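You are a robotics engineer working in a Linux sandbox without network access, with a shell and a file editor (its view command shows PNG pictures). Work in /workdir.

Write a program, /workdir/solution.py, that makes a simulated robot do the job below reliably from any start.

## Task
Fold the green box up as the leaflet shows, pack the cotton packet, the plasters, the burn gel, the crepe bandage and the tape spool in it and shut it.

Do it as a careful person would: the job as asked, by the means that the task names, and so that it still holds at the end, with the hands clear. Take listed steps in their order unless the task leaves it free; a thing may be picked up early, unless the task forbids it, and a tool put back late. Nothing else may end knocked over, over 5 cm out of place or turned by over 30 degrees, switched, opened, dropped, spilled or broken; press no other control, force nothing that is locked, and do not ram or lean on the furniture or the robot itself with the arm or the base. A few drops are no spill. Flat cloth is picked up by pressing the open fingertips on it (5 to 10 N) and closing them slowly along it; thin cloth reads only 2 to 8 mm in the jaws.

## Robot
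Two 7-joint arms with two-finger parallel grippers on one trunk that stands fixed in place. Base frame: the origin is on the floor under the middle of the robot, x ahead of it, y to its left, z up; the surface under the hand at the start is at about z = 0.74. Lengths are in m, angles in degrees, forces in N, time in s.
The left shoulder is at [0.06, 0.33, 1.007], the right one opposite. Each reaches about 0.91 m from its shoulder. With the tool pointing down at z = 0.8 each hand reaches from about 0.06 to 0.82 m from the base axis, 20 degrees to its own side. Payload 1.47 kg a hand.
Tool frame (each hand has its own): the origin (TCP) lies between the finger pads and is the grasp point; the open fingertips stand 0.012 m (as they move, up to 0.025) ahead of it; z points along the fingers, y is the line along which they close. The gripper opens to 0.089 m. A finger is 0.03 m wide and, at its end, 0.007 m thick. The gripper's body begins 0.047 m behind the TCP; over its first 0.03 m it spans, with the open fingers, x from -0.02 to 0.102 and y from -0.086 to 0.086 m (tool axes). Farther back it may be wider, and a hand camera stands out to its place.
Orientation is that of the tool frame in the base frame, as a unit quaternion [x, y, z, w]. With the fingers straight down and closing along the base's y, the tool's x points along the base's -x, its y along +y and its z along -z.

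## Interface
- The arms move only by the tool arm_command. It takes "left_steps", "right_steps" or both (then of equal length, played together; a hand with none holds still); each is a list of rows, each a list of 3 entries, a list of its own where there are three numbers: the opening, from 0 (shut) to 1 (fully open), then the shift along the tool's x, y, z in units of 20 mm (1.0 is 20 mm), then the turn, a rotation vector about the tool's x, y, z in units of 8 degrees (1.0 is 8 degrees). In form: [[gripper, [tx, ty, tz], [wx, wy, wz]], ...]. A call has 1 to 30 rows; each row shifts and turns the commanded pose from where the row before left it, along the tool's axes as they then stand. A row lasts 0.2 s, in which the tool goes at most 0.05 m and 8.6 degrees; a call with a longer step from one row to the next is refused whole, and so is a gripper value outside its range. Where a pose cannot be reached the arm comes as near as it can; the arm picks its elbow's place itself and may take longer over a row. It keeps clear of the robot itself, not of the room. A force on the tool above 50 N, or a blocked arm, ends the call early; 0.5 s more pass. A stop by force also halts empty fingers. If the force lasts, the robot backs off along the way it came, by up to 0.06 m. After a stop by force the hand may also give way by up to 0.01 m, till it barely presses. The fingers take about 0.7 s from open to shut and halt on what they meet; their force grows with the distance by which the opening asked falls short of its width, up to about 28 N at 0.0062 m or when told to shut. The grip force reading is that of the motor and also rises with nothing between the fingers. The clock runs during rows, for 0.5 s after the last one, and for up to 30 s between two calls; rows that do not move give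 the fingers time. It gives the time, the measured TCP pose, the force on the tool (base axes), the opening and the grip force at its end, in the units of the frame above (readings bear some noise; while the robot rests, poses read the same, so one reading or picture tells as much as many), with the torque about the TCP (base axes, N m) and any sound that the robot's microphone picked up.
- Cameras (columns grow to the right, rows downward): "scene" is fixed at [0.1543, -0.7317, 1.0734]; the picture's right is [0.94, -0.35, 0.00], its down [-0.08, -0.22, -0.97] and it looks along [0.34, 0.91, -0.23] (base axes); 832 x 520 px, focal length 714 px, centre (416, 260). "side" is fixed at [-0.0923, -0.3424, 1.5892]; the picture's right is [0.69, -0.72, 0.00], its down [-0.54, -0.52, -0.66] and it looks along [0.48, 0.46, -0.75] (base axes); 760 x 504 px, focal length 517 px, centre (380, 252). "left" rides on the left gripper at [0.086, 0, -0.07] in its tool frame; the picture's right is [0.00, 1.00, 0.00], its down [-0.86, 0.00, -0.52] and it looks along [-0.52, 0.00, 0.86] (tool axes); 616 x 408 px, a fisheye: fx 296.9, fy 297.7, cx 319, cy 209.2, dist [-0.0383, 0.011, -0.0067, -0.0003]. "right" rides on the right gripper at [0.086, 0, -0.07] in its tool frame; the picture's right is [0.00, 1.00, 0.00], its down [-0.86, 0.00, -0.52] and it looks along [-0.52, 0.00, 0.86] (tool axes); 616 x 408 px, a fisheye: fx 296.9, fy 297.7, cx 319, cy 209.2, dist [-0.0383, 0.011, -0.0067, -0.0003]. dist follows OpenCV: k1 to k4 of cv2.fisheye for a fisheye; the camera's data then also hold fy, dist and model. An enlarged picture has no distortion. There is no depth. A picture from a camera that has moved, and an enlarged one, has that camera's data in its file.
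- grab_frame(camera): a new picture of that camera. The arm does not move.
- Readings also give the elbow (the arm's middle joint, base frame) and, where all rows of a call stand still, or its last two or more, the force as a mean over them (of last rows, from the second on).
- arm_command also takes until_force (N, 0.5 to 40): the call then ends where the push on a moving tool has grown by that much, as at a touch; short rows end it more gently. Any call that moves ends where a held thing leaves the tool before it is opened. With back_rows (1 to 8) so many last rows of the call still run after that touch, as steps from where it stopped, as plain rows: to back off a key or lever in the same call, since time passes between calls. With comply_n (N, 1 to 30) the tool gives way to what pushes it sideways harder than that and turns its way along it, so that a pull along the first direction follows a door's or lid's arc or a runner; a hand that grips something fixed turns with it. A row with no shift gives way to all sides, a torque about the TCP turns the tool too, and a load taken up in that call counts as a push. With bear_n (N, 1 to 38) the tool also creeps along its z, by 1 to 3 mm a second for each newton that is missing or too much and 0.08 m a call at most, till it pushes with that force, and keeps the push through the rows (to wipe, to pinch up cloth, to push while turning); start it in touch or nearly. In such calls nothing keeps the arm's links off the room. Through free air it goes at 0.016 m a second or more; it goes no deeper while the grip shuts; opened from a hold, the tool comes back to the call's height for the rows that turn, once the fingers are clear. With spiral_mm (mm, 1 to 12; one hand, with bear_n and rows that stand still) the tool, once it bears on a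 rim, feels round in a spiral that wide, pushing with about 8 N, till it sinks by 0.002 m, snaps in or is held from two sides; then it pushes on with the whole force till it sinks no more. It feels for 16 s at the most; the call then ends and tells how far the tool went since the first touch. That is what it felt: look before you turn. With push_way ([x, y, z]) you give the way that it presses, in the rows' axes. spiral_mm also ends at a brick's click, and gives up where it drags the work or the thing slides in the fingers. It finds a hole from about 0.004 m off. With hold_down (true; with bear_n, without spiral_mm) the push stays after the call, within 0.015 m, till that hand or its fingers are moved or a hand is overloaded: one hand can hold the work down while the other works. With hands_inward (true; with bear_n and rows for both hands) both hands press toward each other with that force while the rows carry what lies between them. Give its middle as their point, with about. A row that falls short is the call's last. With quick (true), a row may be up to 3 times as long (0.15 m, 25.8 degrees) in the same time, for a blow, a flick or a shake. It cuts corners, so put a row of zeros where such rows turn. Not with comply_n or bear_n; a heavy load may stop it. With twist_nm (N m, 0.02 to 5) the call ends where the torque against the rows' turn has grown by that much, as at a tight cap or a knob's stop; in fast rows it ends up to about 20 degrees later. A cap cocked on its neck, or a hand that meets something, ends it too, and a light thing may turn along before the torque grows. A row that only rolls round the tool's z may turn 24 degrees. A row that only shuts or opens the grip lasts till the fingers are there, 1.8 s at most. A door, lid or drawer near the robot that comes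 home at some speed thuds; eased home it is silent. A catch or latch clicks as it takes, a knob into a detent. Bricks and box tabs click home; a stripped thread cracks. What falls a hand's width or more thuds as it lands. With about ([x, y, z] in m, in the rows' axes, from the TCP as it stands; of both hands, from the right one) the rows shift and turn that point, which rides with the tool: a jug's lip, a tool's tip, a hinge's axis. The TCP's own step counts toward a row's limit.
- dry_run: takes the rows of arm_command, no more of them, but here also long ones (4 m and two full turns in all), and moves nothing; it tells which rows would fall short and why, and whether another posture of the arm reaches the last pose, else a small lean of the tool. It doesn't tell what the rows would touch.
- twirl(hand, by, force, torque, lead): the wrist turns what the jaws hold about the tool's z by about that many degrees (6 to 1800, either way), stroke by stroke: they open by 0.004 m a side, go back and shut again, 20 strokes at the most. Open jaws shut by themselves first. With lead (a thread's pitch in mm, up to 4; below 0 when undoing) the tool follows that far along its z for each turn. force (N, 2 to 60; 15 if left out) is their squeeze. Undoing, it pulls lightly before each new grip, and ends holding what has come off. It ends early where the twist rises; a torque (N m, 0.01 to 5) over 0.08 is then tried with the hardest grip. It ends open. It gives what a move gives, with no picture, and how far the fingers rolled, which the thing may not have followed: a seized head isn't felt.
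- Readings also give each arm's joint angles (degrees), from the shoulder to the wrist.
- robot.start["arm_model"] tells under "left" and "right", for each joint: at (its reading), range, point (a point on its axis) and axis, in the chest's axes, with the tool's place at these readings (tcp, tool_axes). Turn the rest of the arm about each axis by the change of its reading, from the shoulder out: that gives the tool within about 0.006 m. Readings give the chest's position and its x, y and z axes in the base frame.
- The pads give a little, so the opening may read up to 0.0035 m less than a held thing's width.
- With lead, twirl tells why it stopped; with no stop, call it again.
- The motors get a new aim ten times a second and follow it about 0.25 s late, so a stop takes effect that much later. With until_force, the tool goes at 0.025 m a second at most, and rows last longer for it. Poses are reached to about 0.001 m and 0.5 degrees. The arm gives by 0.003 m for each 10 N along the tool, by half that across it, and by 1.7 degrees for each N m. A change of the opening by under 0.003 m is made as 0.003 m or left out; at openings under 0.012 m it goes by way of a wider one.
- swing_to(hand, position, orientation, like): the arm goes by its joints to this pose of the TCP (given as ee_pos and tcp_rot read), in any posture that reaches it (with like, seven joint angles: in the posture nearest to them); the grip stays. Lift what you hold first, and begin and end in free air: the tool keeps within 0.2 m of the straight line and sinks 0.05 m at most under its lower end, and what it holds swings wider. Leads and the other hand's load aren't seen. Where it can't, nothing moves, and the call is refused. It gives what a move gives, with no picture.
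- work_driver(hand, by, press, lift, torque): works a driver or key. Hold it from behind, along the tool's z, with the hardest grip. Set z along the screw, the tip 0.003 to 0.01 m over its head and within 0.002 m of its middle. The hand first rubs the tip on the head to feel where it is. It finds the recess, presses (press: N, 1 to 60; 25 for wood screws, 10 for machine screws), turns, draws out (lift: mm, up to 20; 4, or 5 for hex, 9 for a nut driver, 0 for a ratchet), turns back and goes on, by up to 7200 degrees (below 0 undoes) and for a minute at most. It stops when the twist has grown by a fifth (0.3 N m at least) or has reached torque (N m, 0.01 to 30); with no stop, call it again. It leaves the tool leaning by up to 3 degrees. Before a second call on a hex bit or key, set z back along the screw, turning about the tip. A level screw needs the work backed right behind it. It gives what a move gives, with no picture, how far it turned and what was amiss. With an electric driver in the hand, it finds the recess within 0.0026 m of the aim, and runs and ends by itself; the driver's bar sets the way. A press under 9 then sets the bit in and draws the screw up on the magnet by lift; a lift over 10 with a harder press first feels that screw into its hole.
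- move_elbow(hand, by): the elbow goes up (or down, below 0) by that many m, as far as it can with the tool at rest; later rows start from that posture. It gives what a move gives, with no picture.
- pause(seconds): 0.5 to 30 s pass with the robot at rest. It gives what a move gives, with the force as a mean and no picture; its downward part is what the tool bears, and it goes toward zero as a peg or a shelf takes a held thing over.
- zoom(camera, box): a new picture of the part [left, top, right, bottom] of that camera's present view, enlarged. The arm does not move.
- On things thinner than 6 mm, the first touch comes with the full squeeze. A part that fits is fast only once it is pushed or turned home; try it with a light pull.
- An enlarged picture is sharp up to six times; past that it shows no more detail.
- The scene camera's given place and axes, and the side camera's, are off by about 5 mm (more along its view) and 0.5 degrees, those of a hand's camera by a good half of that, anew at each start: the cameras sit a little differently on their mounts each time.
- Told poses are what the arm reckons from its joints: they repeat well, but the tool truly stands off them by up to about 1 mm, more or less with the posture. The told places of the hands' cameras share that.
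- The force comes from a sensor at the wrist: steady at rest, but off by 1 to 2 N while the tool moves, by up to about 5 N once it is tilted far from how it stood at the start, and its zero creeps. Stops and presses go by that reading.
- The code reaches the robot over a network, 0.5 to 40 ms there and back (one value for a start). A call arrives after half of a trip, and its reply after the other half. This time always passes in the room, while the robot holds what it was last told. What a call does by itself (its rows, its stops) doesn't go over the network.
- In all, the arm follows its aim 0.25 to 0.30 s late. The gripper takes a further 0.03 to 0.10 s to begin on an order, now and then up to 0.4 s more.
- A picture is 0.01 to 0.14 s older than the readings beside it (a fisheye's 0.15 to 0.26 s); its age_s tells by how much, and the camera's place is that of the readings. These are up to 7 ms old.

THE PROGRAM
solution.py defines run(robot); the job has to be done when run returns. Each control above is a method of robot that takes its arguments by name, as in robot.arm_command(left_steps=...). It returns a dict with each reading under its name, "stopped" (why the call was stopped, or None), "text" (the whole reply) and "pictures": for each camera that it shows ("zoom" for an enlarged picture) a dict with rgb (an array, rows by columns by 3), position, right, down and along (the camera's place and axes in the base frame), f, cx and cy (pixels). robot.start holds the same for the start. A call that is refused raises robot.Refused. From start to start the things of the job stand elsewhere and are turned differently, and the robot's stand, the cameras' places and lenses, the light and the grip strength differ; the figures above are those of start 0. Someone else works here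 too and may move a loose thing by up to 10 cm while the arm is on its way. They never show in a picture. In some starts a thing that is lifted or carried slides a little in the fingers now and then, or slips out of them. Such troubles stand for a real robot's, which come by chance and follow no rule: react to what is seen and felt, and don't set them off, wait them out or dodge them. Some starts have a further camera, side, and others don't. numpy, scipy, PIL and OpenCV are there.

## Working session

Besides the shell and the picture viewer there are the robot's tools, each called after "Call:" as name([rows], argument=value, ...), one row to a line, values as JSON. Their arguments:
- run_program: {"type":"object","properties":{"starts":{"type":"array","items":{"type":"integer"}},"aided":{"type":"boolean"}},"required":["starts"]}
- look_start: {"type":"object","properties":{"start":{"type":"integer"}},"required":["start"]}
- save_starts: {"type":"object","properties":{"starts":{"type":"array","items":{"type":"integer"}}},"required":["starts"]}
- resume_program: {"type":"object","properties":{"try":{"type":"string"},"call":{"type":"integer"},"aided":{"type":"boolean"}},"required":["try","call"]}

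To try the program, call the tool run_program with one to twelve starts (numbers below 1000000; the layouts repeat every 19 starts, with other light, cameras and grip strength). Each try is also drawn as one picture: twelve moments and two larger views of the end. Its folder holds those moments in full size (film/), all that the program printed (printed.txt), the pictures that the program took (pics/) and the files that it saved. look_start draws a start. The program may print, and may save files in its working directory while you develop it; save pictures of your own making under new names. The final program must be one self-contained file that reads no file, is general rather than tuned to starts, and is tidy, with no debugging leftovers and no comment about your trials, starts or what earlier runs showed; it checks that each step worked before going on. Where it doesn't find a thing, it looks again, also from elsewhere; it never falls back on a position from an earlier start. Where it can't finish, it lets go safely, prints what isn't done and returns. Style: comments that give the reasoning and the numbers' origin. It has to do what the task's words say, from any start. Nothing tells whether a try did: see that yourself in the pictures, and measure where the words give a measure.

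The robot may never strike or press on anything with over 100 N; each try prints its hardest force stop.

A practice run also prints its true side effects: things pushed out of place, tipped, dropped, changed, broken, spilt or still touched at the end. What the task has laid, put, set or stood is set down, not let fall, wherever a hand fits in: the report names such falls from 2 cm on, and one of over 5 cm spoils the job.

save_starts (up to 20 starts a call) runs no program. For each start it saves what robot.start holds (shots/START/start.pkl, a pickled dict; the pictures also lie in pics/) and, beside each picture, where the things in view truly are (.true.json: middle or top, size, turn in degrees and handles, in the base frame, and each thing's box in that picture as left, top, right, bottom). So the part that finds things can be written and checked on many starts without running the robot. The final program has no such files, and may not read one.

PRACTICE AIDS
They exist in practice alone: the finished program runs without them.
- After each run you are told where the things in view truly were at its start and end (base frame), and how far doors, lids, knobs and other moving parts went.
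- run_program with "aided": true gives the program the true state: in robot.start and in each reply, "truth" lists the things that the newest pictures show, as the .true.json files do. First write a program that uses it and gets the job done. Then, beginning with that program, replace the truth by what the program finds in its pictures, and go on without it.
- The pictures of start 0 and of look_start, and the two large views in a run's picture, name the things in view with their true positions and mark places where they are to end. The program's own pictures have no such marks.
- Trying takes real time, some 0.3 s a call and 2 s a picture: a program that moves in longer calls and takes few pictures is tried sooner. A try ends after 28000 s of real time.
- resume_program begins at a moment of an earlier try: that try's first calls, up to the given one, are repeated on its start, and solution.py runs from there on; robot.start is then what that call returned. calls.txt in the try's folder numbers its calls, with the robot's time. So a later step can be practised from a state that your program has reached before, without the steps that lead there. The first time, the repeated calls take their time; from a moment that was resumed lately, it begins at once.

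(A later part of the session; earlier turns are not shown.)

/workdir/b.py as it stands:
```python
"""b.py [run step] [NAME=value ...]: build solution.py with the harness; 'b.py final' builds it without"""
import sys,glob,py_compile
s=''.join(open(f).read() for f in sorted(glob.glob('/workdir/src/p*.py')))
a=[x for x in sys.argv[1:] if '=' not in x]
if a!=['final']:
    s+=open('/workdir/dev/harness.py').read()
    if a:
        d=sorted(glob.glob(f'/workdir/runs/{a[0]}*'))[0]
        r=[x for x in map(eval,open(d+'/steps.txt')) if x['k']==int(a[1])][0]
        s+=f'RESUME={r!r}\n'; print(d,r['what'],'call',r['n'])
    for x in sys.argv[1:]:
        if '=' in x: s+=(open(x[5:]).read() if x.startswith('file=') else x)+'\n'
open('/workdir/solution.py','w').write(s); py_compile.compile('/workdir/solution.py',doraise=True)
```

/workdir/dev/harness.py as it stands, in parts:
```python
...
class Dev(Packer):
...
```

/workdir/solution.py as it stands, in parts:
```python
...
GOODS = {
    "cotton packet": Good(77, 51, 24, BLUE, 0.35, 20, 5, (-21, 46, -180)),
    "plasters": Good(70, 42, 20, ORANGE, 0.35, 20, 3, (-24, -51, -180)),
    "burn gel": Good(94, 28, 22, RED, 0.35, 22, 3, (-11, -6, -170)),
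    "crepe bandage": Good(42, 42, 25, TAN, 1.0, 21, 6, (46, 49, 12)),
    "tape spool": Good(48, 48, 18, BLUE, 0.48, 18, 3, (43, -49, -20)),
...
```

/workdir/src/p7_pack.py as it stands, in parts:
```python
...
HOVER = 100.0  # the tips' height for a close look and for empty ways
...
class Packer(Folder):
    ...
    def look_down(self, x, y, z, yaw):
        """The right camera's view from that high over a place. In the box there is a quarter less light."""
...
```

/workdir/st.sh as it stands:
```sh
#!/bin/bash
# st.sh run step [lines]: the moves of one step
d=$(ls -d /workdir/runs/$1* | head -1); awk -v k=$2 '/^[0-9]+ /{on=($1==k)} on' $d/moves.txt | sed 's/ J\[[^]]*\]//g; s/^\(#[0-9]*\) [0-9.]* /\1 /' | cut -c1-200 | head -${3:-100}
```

View /workdir/start0/pics/000_side.png

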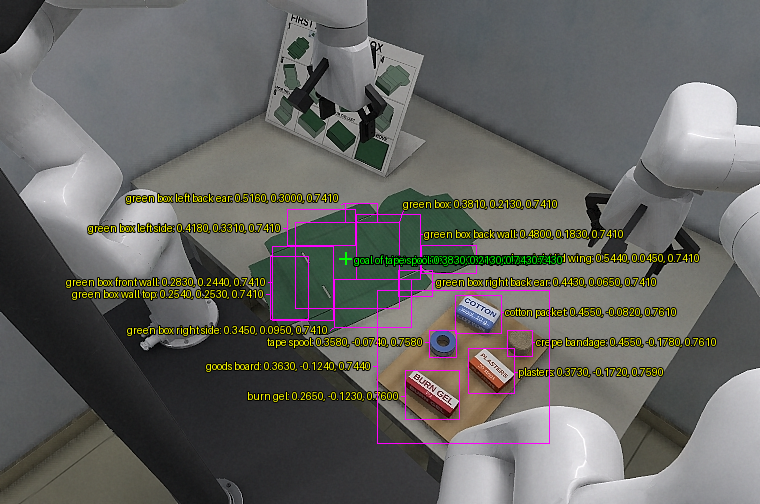

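```bash
cd /workdir && ./st.sh 093_start16 24 45; cat runs/093_start16/printed.txt | tail -20; cat t/base.py; cat t/show.py
```

```text
24 packing the tape spool #462 t673
#463 R [59.1,-265.3,200.2] F [-0.4,-0.1,0] g87.4/0.0 
#464 R [59.8,-264.6,199.4] F [-0.3,-0.1,0.2] g87.4/0.0 
#465 R [59.8,-264.9,200.3] F [-0.4,0,0] g87.4/0.1 
  search 93 [387.9,-66.2,-190]
#468 R [-3.1,-221.7,99.6] F [0,0.4,-0.2] g87.4/0.1 
  hover 91 [388.3,-65.8,-190]
#471 R [-2.7,-221.4,68.3] F [0.1,0.1,-0.1] g73.6/0.1 
#472 R [-2.8,-221.1,9.3] F [0.1,-0.1,0.9] g73.6/0.4 row 17 (right hand): the force on the tool changed by as mu
#473 R [-2.1,-222,14.9] F [0.1,0,-0.3] g47.9/18.4 
   moved tape spool [4,51,36] 0
#474 R [0.5,-170.6,51.1] F [0,0.2,0.1] g47.9/18.3 
  look 477 [394,157,-0] q0.89 err [2.6,1.7,-0.3] BW=43(38)
  held 67 [2.7,-0.2]
   moved tape spool [7,46,-46] 0
#479 R [0.3,-150.1,74.1] F [0.6,0,0.2] g45.2/0.0 row 2 (right hand): the held thing left the tool; the comma
>> Trouble with packing the tape spool: it slipped out of the fingers
#480 L [-48.2,236.6,205.6] F [0.3,-0.1,0.2] g41.6/0.1 
#481 R [0,-150.3,74.9] F [0.2,0,0.1] g57.1/0.0 
#482 L [-48.3,236.6,265] F [0.2,-0.2,0.1] g41.6/0.0 
#483 R [0,-150.7,264.8] F [-0.1,0,0.1] g57.1/0.0 
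#484 L [45.1,134.2,252.7] F [0.1,0,0.3] g41.6/0.1 
#485 R [47,-186.7,255.1] F [-0.3,0.1,0] g57.1/0.1 
#486 L [0.1,238.8,216.2] F [0.2,-0.1,0.1] g88.8/0.0 
#487 R [-0.1,-1.4,130.6] F [0.6,0,-0.3] g88.8/0.2 
  stowed? cotton packet 85 [-1.5,8,-180.2]
  stowed? plasters 101 [-1.6,-11.9,-180.7]
  stowed? burn gel 96 [0.2,-1.6,-170.1]
  stowed? crepe bandage 92 [-0.5,-1.1,-189.7]
#490 R [57.8,-265,199.1] F [0.3,-0.3,0.1] g88.8/0.1 
#491 R [57.6,-266.5,199.9] F [0,-0.3,0.3] g88.8/0.1 
#492 R [57.3,-266.5,199.7] F [-0.1,0.1,-0.1] g88.8/0.0 
  search 84 [403.8,26.1,-190]
#495 R [9.8,-132.3,99.8] F [0.2,0.1,0.4] g88.8/0.1 
  hover 51 [399.8,35.3,-190]
>> Trouble with packing the tape spool: it is no longer where it was
#498 L [0.8,238,217.3] F [-0.1,-0.1,0] g88.8/0.0 
#499 R [9.7,-132.3,99.6] F [0.1,0.4,-0.1] g88.8/0.0 
#500 L [1.1,237.5,266.7] F [0.1,0,0.1] g88.8/0.0 
#501 R [9.8,-133,265.4] F [0.1,-0.1,-0.4] g88.8/0.0 
#502 L [45.6,133.1,264.7] F [-0.1,-0.5,0.1] g88.8/0.0 
#503 R [46.9,-187.4,264.9] F [-0.2,0,-0.3] g88.8/0.0 
#504 L [-0.1,239.9,213.9] F [0.3,0.3,0.1] g88.8/0.1 
#505 R [-1.2,0.5,130.7] F [0.4,0.1,0.5] g88.8/0.0 
  stowed? cotton packet 85 [-1.4,8,-180.1]
Trouble with packing the tape spool: it slipped out of the fingers
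Trouble with packing the tape spool: it is no longer where it was
Trouble with packing the tape spool: it is no longer where it was
Trouble with packing the tape spool: it is no longer where it was
Stopped: packing the tape spool failed. Not done: packing the tape spool; checking the packed goods; shutting the lid.
import glob,json,pickle,time,sys,os
for f in sorted(glob.glob('/workdir/src/p*.py')): exec(compile(open(f).read(),f,'exec'))
np.set_printoptions(precision=1,suppress=True,linewidth=200)
def rpose(s,h):
    n=SIDE[h]; A=Rotation.from_quat(s[n+'_tcp_rot']).as_matrix(); g=s[n+'_grip_width']*1000
    return np.r_[np.array(s[n+'_ee_pos'])*1000+A[:,2]*tip_lead(g),0,0,0,g]
def state0(): return {'x':400,'y':100,'yaw':0,'table':TABLE,'tipped':0,**dict.fromkeys(PANELS,0.),**dict.fromkeys(MOUNTS,0.)}
def startviews(n):
    s=pickle.load(open(f'/workdir/shots/{n}/start.pkl','rb')); T={}
    for f in glob.glob(f'/workdir/shots/{n}/pics/*.true.json'):
        d=json.load(open(f))
        for t in (d if isinstance(d,list) else d.get('things',d)):
            if 'centre' in t: T[t['name']]={**T.get(t['name'],{}),**t}
    hp={h:rpose(s,h) for h in HANDS}
    return [View(h,s['pictures'][SIDE[h]],hp) for h in HANDS],T,s
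def draw(v,st,k=2):
    im=np.clip(v.rgb*170,0,255).astype(np.uint8); im[v.clear<.5]=im[v.clear<.5]//2+np.array([50,0,50],np.uint8)
    im=cv2.resize(im,None,fx=k,fy=k,interpolation=cv2.INTER_CUBIC); o=v.outlines(st)
    for p in np.split(o,PANEL_ENDS[:-1]): cv2.polylines(im,[np.round(((p+.5)*k-.5)*8).astype(np.int32)],True,(255,255,0),1,cv2.LINE_AA,3)
    pc,n,pl,f=match_edges(v,st,5); m=edge_middles(o)[pc]
    for a,b,ok in zip(m,pl,f): cv2.circle(im,tuple(np.round((b+.5)*k-.5).astype(int).tolist()),2,(0,0,255) if ok and np.linalg.norm(a-b)<2 else (255,0,0),-1)
    return im[...,::-1]
class Run:
    def __init__(s,name):
        s.d=sorted(glob.glob(f'/workdir/runs/{name}*'))[0]; s.L={r['n']:r for r in map(eval,open(s.d+'/looks.txt'))}
        s.P=[(f,json.load(open(f))) for f in sorted(glob.glob(s.d+'/pics/*[tf]t.json')+glob.glob(s.d+'/pics/*right.json')) if '000_' not in f]
        s.P.sort(key=lambda x:int(os.path.basename(x[0]).split('_')[0])); s.F={}; i=0
        for n,r in s.L.items():
            while np.abs(np.array(s.P[i][1]['position'])*1000-r['eye']).max()>0.3: i+=1
            s.F[n]=s.P[i]; i+=1
    def view(s,n,grey=None):
        f,j=s.F[n]; r=s.L[n]
        return View(r['hand'],{**j,'rgb':cv2.imread(f[:-4]+'png')[...,::-1]},{h:np.array(p) for h,p in r['poses'].items()},grey)
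    def pairs(s): return [n for n in s.L if n-1 in s.L and s.L[n]['hand']==-1 and s.L[n-1]['hand']==1]
    def err(s,n,st):
        T=s.L[n]['truth']; fr=panel_frames(st); E=[fr['floor'][1]-np.array(T['green box']['centre'])*1000] if T['green box']['age']<4 else []
        for k in ('back wall','front wall','left side','right side')[:1 if st['tipped'] else 4]:
            t=T.get('green box '+k)
            if t and t['age']<4 and 'pivot' in t: E.append(fr[k][0][:,:2]@PANELS[k][1]+fr[k][1]-np.array(t['pivot'])*1000)
        return np.r_[np.mean(E,0)[:2],st['yaw']-T['green box']['yaw']-90]
exec(open('/workdir/t/base.py').read())
R=Run(sys.argv[1]); rows=[]
for n in map(int,sys.argv[2:]):
    r=R.L[n]; V=[R.view(n-1),R.view(n)]; g={**r['state'],**{k:a for k,(a,_) in r['creases'].items()}}
    st,q=fit(V,g,{"x":5,"y":5,"yaw":2,**{k:b for k,(_,b) in r['creases'].items()}}); print(n,round(q,2),R.err(n,st) if r['truth'] else '')
    rows.append(np.hstack([draw(v,st)[:,60:-60] for v in V]))
im=np.vstack(rows); cv2.imwrite('/tmp/a.png',cv2.resize(im,None,fx=.8,fy=.8,interpolation=cv2.INTER_AREA))
```

View /workdir/runs/093_start16/s541_fail.jpg

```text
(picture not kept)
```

```bash
cd /workdir && grep -l "slipped" runs/*/log.txt; grep -H "slipped" runs/*/log.txt | cut -c1-150; grep -H "left the tool" runs/09[3-8]*/moves.txt | cut -c1-170 | sed 's/ J\[[^]]*\]//g' | tail -30; for r in runs/093*; do echo $r; grep -E "held|^(19|2[0-6]) " $r/log.txt | tr '\n' ' ' | sed 's/packing the//g; s/  */ /g' | cut -c1-420; echo; done
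```

```text
runs/083_start12/log.txt
runs/093_start16/log.txt
runs/093_start29/log.txt
runs/083_start12/log.txt:>> Trouble with packing the burn gel: it slipped out of the fingers
runs/093_start16/log.txt:>> Trouble with packing the tape spool: it slipped out of the fingers
runs/093_start29/log.txt:>> Trouble with packing the tape spool: it slipped out of the fingers
runs/093_start16/moves.txt:#479 697.4 R [0.3,-150.1,74.1] F [0.6,0,0.2] g45.2/0.0 row 2 (right hand): the held thing left the tool; the comma
runs/093_start26/moves.txt:#190 266.5 L [-66.2,0.4,18.4] F [0.5,-0.1,1.2] g33.3/1.7 IW=54 row 2 (left hand): the held thing left the tool; the c
runs/093_start29/moves.txt:#579 838.2 R [-0.7,-170.1,51.3] F [0.1,-0.1,0] g44.5/0.0 row 12 (right hand): the held thing left the tool; the comm
runs/093_start30/moves.txt:#193 273.7 L [-65.8,-0.3,18.2] F [1.3,0.2,1.5] g32.4/2.0 other [-1,-0.9,3.1] IW=55 row 1 (le
runs/093_start34/moves.txt:#226 310.6 L [-73.2,-0.1,65] F [-0.1,0.3,-0.1] g35.4/13.2 box [443,181,0,-7] row 2 (left hand): the held thing left th
runs/097_start34/moves.txt:#218 298.8 L [-62.5,0,21.3] F [0.7,0.3,-0.1] g38.4/0.4 other [-1.3,-1.1,3.6] FW=86 WT=64 IW=81 r
runs/093_start12
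19 cotton packet #392 t546 held 65 [-2,-1.7] 20 plasters #417 t580 held 37 [-21,-1.7] held 65 [-1.8,-1.5] 21 making room for the burn gel #468 t650 22 burn gel #481 t668 held 70 [-0.4,-2] 23 crepe bandage #505 t703 held 63 [0.2,1.8] 24 tape spool #529 t742 held 56 [0.7,0.6] 25 checking the packed goods #553 t779 26 shutting the lid #558 t781 

runs/093_start16
19 cotton packet #352 t512 held 69 [-2.2,-1] 20 plasters #377 t547 held 76 [-0.7,-0.3] 21 making room for the burn gel #401 t581 22 burn gel #414 t599 held 74 [-0.5,-1.6] 23 crepe bandage #438 t633 held 66 [3.9,1.7] 24 tape spool #462 t673 held 67 [2.7,-0.2] 

runs/093_start17
19 cotton packet #353 t510 held 67 [-1.3,-1.9] 20 plasters #378 t544 held 66 [-2.3,-0.4] 21 making room for the burn gel #402 t579 22 burn gel #415 t596 held 77 [0.6,-1] 23 crepe bandage #439 t629 held 68 [2.8,1.4] 24 tape spool #463 t668 held 50 [2.2,0.7] 25 checking the packed goods #487 t707 26 shutting the lid #492 t709 

runs/093_start18
19 cotton packet #352 t505 held 73 [-3.5,-1.6] 20 plasters #377 t539 held 73 [0.1,-0.8] 21 making room for the burn gel #401 t573 22 burn gel #414 t590 held 77 [2.1,-0.7] 23 crepe bandage #438 t624 held 74 [10.7,2.1] 24 tape spool #513 t747 held 74 [1.5,0.2] 25 checking the packed goods #537 t785 26 shutting the lid #542 t787 

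runs/093_start26
19 cotton packet #355 t511 held 68 [-2.2,-0.7] 20 plasters #380 t545 held 73 [0.3,-0.9] 21 making room for the burn gel #404 t579 22 burn gel #417 t596 held 77 [-0.1,-0.5] 23 crepe bandage #441 t630 held 66 [3.6,-0.1] 24 tape spool #465 t669 held 58 [2.2,0] 25 checking the packed goods #489 t706 26 shutting the lid #494 t709 

runs/093_start29
19 cotton packet #406 t575 held 69 [-1,-0.3] 20 plasters #431 t610 held 72 [-1.7,0.2] 21 making room for the burn gel #455 t644 22 burn gel #468 t661 held 75 [-1.6,0.3] 23 crepe bandage #492 t695 held 70 [9.5,1.4] 24 tape spool #567 t819 held 87 [-0.4,-2.4] 25 checking the packed goods #612 t896 26 shutting the lid #617 t899 

runs/093_start30
19 cotton packet #356 t517 held 69 [-3,-2.3] 20 plasters #381 t552 held 75 [-0.4,-0.7] 21 making room for the burn gel #415 t601 22 burn gel #428 t619 held 76 [-0.4,-0.4] 23 crepe bandage #452 t653 held 53 [-13.2,1.8] 24 tape spool #476 t692 held 64 [1,0.2] 25 checking the packed goods #500 t730 26 shutting the lid #505 t732 

runs/093_start34
```

```bash
cd /workdir && ./st.sh 093_start12 20 60; ./st.sh 093_start29 24 30;  ./st.sh 093_start30 23 30; ./st.sh 093_start30 20 40
```

```text
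20 packing the plasters #417 t580
#418 R [60.5,-263.2,199.9] F [-0.1,-0.4,0.1] g88.8/0.0 
#419 R [60.8,-263.3,199.9] F [0.3,-0.3,-0.2] g88.8/0.0 
#420 R [60.4,-262.7,199.6] F [0,0.1,0.1] g88.8/0.0 
  search 60 [383.4,-166.3,-90.7]
#423 R [-5.7,-320.4,99.8] F [-0.2,0.1,0.4] g88.8/0.1 
  hover 88 [384.5,-165,-90.4]
   moved plasters [27,39,0] 0
#426 R [-4.2,-317.6,67.7] F [0.2,0.1,0.1] g68.0/0.0 
   moved plasters [21,30,0] 0
#427 R [-3.8,-317.9,9] F [0.2,0,0.5] g68.0/0.5 row 16 (right hand): the force on the tool changed by as mu
#428 R [-4.8,-318,17.3] F [0.1,0,-0] g38.9/0.2 
#429 R [-0.9,-167,52.8] F [-0.1,0.1,-0] g38.9/0.1 
  look 432 [391,153,-0] q0.99 err [-0.1,-0.1,-0.5]
  held 37 [-21,-1.7]
#434 R [0,-147.1,75.8] F [0.1,-0.1,-0.4] g38.9/0.2 
#435 R [-24.3,-50.3,75.4] F [0.4,0.1,-0.1] g38.9/0.0 
#436 R [-24.6,-51.4,6.9] F [0.1,0.1,0.1] g38.9/0.1 
#437 R [-24.5,-50.7,7.6] F [0.5,1.1,1.7] g46.4/0.1 
#438 R [-24.3,-50.7,99.9] F [0.1,0,-0.2] g46.8/0.0 
#439 R [-0.7,0.3,129.3] F [0.1,0.2,-0] g88.4/0.2 
  stowed? cotton packet 89 [1,-0.4,-179.8]
>> Not right yet: packing the plasters.
#442 R [0.4,-0.2,130.1] F [0.1,0.2,-0.2] g88.4/0.0 
  stowed? cotton packet 90 [0.6,-0.4,-180]
#445 R [60.1,-262,199.7] F [0.2,-0.1,-0.2] g88.4/0.0 
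#446 R [60.7,-262.9,199.7] F [0.3,0,-0.4] g88.4/0.1 
#447 R [62.2,-263.3,199.9] F [-0.2,-0.1,0.1] g88.4/0.0 
  search 105 [431.5,-96.3,-92]
#450 R [41.6,-250,99.7] F [0.4,0.1,0.1] g88.4/0.0 
  hover 94 [432.7,-95.3,-92]
#453 R [44.2,-248.2,67.9] F [-0.3,-0.1,0.1] g67.6/0.1 
#454 R [44.7,-248,9.1] F [-0.1,-0.5,0] g67.6/0.1 row 16 (right hand): the force on the tool changed by as mu
#455 R [43,-248.6,17.4] F [0.1,-0.2,-0.5] g41.6/6.2 
   moved plasters [-44,81,36] 0
#456 R [-0.9,-167.9,53.1] F [0.1,-0.1,-0.6] g41.6/5.9 
  look 459 [391,153,-0] q1.00 err [0.2,-0.1,-0.4]
  held 65 [-1.8,-1.5]
   moved plasters [1,20,23] 0
#461 R [-0.7,-147.3,75.7] F [0.1,-0.1,-0.4] g41.6/6.4 
   moved plasters [-24,97,-1] 0
#462 R [-25.1,-51.3,75.1] F [-0.3,0.3,-0.8] g41.6/6.5 
   moved plasters [1,0,-65] 0
#463 R [-24.6,-51,10] F [-0.2,-0.1,-0.2] g41.6/5.7 row 18 (right hand): the force on the tool changed by as mu
#464 R [-24.5,-50.7,9.8] F [0.2,0,-0.3] g47.3/0.1 
#465 R [-24.8,-50.8,99.5] F [-0.1,0.1,-0.6] g47.3/0.1 
#466 R [-0.4,0.3,130.6] F [0.1,0.3,-0.4] g88.8/0.1 
  stowed? cotton packet 87 [1,0.3,-180]
  stowed? plasters 101 [-0.1,-0.2,-179.3]
24 packing the tape spool #567 t819
#568 R [61.6,-265.7,199.5] F [-0.1,0,0.1] g88.9/0.1 
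#569 R [60.7,-264.8,200.3] F [-0.4,-0.3,0.3] g88.9/0.0 
#570 R [60.9,-264.5,199.9] F [0.4,0.4,-0.3] g88.9/0.0 
  search 94 [426.3,-33.9,-190]
#573 R [36.2,-189,100.2] F [-0.2,0.4,0.1] g88.9/0.1 
  hover 94 [426.7,-34.9,-190]
#576 R [36.7,-189.7,66.7] F [0.5,-0.2,0.1] g74.1/0.0 
#577 R [37.3,-190.3,9.1] F [0.7,0,1] g74.1/0.1 row 16 (right hand): the force on the tool changed by as mu
#578 R [36.4,-189.6,14.7] F [0.2,-0.6,-0.2] g47.9/18.3 
   moved tape spool [-52,31,-1] 0
#579 R [-0.7,-170.1,51.3] F [0.1,-0.1,0] g44.5/0.0 row 12 (right hand): the held thing left the tool; the comm
>> Trouble with packing the tape spool: it slipped out of the fingers
#580 L [-39.6,237.8,253.4] F [-0.3,-0.2,0.3] g54.3/0.0 
#581 R [-0.7,-170.3,51.1] F [0.2,-0.2,-0.1] g56.2/0.0 
#582 L [-39.7,237.7,253.6] F [0.1,-0.3,0.2] g54.3/0.0 
#583 R [-0.5,-170.5,254.3] F [0,-0.3,-0.1] g56.2/0.1 
#584 L [47.3,135.1,243.7] F [-0.2,0.1,0.1] g54.3/0.0 
#585 R [49.9,-185.4,244.4] F [0.2,-0.3,0] g56.2/0.0 
#586 L [0.5,239.7,202.9] F [0.3,-0.2,0.3] g88.5/0.1 
#587 R [0.3,0,129.2] F [0.1,-0.1,-0.2] g88.9/0.0 
  stowed? cotton packet 83 [2,9.4,-180]
  stowed? plasters 97 [0.4,-10.9,-178.9]
  stowed? burn gel 99 [0.4,1.9,-169.6]
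  stowed? crepe bandage 90 [5.3,2.5,-189.6]
#590 R [60.5,-264.6,198.5] F [-0.3,0.7,0.1] g88.9/0.0 
#591 R [60.5,-264.3,199.6] F [0,0.3,0.4] g88.9/0.0 
#592 R [60.3,-265.3,200.2] F [-0.1,-0.1,-0.5] g88.9/0.1 
  search 90 [373,-2.8,-190]
#595 R [-17.3,-158.2,99.4] F [-0.3,-0.2,0.4] g88.9/0.0 
23 packing the crepe bandage #452 t653
#453 R [59.5,-263.5,200] F [-0.3,0.4,-0.2] g88.9/0.0 
#454 R [59.6,-263.6,200.3] F [0,0.5,0.1] g88.9/0.1 
#455 R [60.6,-263.5,200.3] F [0,-0.2,0.1] g88.9/0.0 
  search 89 [531.2,-165.8,-190]
#458 R [140.5,-319.5,99] F [-0.3,0,-0.2] g88.9/0.0 
  hover 75 [532.3,-166,-190]
#461 R [143.4,-319.2,68] F [0,-0.2,0.3] g68.0/0.2 
#462 R [143,-319.8,9.3] F [0.2,-0.1,0.5] g68.0/0.0 row 16 (right hand): the force on the tool changed by as mu
#463 R [142.5,-319.2,21.9] F [0.1,-0.2,0.6] g37.1/3.7 
   moved crepe bandage [-142,154,35] 0
#464 R [-0.6,-166.5,57.5] F [0.3,-0.2,0.2] g37.1/3.8 
  look 467 [391,153,-0] q0.90 err [-1,-0.6,-0.3]
  held 53 [-13.2,1.8]
   moved crepe bandage [0,19,22] 0
#469 R [-0.4,-147.7,79.4] F [-0.3,0,0.5] g37.1/3.6 
   moved crepe bandage [49,197,0] 0
#470 R [46.4,49.1,78.9] F [0.5,-0.8,0.4] g37.1/3.8 
   moved crepe bandage [-2,0,-63] 0
#471 R [45.5,49.4,15.6] F [0.2,-0.3,1.1] g37.1/3.5 row 17 (right hand): the force on the tool changed by as mu
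#472 R [45.4,49.1,15.1] F [0.1,-0.4,0.5] g43.9/0.0 
#473 R [46.2,48.5,99.8] F [0.4,-0.6,0.2] g43.9/0.1 
#474 R [0.5,-0.2,130.4] F [0.2,-0.3,0.1] g87.1/0.1 
  stowed? cotton packet 89 [-0.7,9.6,-179.7]
  stowed? plasters 103 [-0.1,-10.3,-180.7]
  stowed? burn gel 100 [1.2,0.9,-170.2]
  stowed? crepe bandage 87 [-0.1,-0.4,-189.7]
20 packing the plasters #381 t552
#382 R [58.9,-263.7,199.1] F [-0.3,-0.1,0.2] g88.9/0.0 
#383 R [59.5,-262.7,200.1] F [0,0.3,-0.1] g88.9/0.0 
#384 R [59.6,-263,200.2] F [-0.2,-0.2,0.2] g88.9/0.1 
  search 107 [448.3,-168.8,-90.8]
#387 R [59.3,-321.9,99.4] F [0,0.2,0.2] g88.9/0.0 
  hover 100 [449.6,-167.8,-91.1]
   moved plasters [-32,7,0] 0
#390 R [59.8,-320.8,67.5] F [-0.4,-0.2,-0.2] g68.0/0.1 
   moved plasters [-18,5,0] 0
#391 R [60.1,-320.8,28.9] F [-0.4,-0.3,1.3] g68.0/0.6 row 10 (right hand): the force on the tool changed by as mu
#392 R [59.7,-263.6,200.6] F [-0.3,-0.3,0] g88.9/0.1 
#393 R [59.9,-262.6,200.6] F [-0.5,-0.2,0.1] g88.9/0.1 
#394 R [59.7,-263.5,199.8] F [0.4,0.2,-0.4] g88.9/0.1 
  search 107 [398.1,-157.4,-92]
#397 R [7,-310.5,99.5] F [0.1,0.2,0.6] g88.9/0.1 
  hover 98 [399.6,-156.4,-91.3]
#400 R [9.7,-310.6,67.2] F [0.2,0.2,0.1] g58.0/0.1 
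#401 R [10.2,-310.4,9.2] F [0.3,-0.3,0.5] g58.0/0.4 row 16 (right hand): the force on the tool changed by as mu
#402 R [9.2,-309.8,17.6] F [0,0.2,0.1] g41.8/6.6 
   moved plasters [-9,142,35] 1
#403 R [-0.9,-167.4,53] F [0.1,0,-0.5] g41.8/5.7 
  look 406 [391,153,-0] q0.94 err [-0.8,-0.2,-0.2]
  held 75 [-0.4,-0.7]
   moved plasters [0,20,22] 1
#408 R [-0.4,-148.1,75.1] F [0.3,0.5,-0.4] g41.8/6.4 
   moved plasters [-24,97,0] 1
#409 R [-25.1,-50.9,75.6] F [0.1,0.2,-0.1] g41.8/7.1 
   moved plasters [0,0,-65] 0
#410 R [-24.6,-51.2,10.2] F [0.1,0.1,0.1] g41.8/6.6 row 18 (right hand): the force on the tool changed by as mu
#411 R [-24.6,-51.2,10.2] F [0.1,0.3,0] g47.2/0.1 
#412 R [-25.1,-51.6,100.6] F [0,-0.2,-0.8] g47.2/0.0 
#413 R [-0.1,0.1,130.9] F [0.3,0.1,0.1] g88.9/0.1 
  stowed? cotton packet 89 [0.1,0.8,-180.2]
  stowed? plasters 101 [-0.1,-0.2,-179.3]
```

```bash
cd /workdir && cat ed.py; cat mont.py; mkdir -p x; cat > x/gather.py <<'EOF'
def gather(s):
    T=s.arms.robot.T
    s.look_down(450,-110,200,-180)
    for n,g in GOODS.items():
        c=np.array(T[n]['centre'])*1000
        s.look_down(c[0]-45,c[1],HOVER,-180)
    for n in ('crepe bandage','tape spool'):
        c=np.array(T[n]['centre'])*1000
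        s.look_down(c[0],c[1],HOVER,-90)
    return True
Dev.plan=lambda s:[('gather',gather,s)]
Dev.is_in_place=lambda s,*a:True
EOF
python3 b.py file=x/gather.py
```

```text
"""usage in python: from ed import sub; sub('p6',old,new)"""
import glob
def sub(part,old,new,count=1):
    f=glob.glob(f'/workdir/src/{part}*.py')[0] if part[0]=='p' else part
    s=open(f).read(); assert s.count(old)>=1,('missing',old[:60]); assert count!=1 or s.count(old)==1,('many',old[:60])
    open(f,'w').write(s.replace(old,new))
def redef(part,name,new):
    """replace a def (method or function) by new text"""
    import re
    f=glob.glob(f'/workdir/src/{part}*.py')[0]; s=open(f).read()
    m=re.search(rf'^( *)def {name}\(.*?\n(?=\n+(?! {{0,}}\n) {{0,4}}\S|\Z)' if re.search(rf'^    def {name}\(',s,re.M) else rf'^()def {name}\(.*?\n(?=\n+\S|\n*\Z)',s,re.M|re.S)
    tail=s[m.end():] or '\n\n'
    open(f,'w').write(s[:m.start()]+new.strip('\n')+'\n'+tail)
import sys
from PIL import Image, ImageDraw
def mont(files,out,cols=3,w=None,rot=False):
    ims=[Image.open(f).convert('RGB') for f in files]
    if rot: ims=[i.rotate(180) for i in ims]
    if w: ims=[i.resize((w,int(i.size[1]*w/i.size[0])),Image.LANCZOS) for i in ims]
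    W=max(i.size[0] for i in ims);H=max(i.size[1] for i in ims)
    M=Image.new('RGB',(W*cols,H*((len(ims)+cols-1)//cols)))
    for k,(im,f) in enumerate(zip(ims,files)):
        ImageDraw.Draw(im).text((3,3),f.split('/')[-1],fill=(255,255,0))
        M.paste(im,((k%cols)*W,(k//cols)*H))
    M.save(out); print(M.size)
if __name__=='__main__':
    a=sys.argv[1:]
    rot='-r' in a
    if rot: a.remove('-r')
    mont(a[3:],a[0],int(a[1]),int(a[2]) or None,rot)
```

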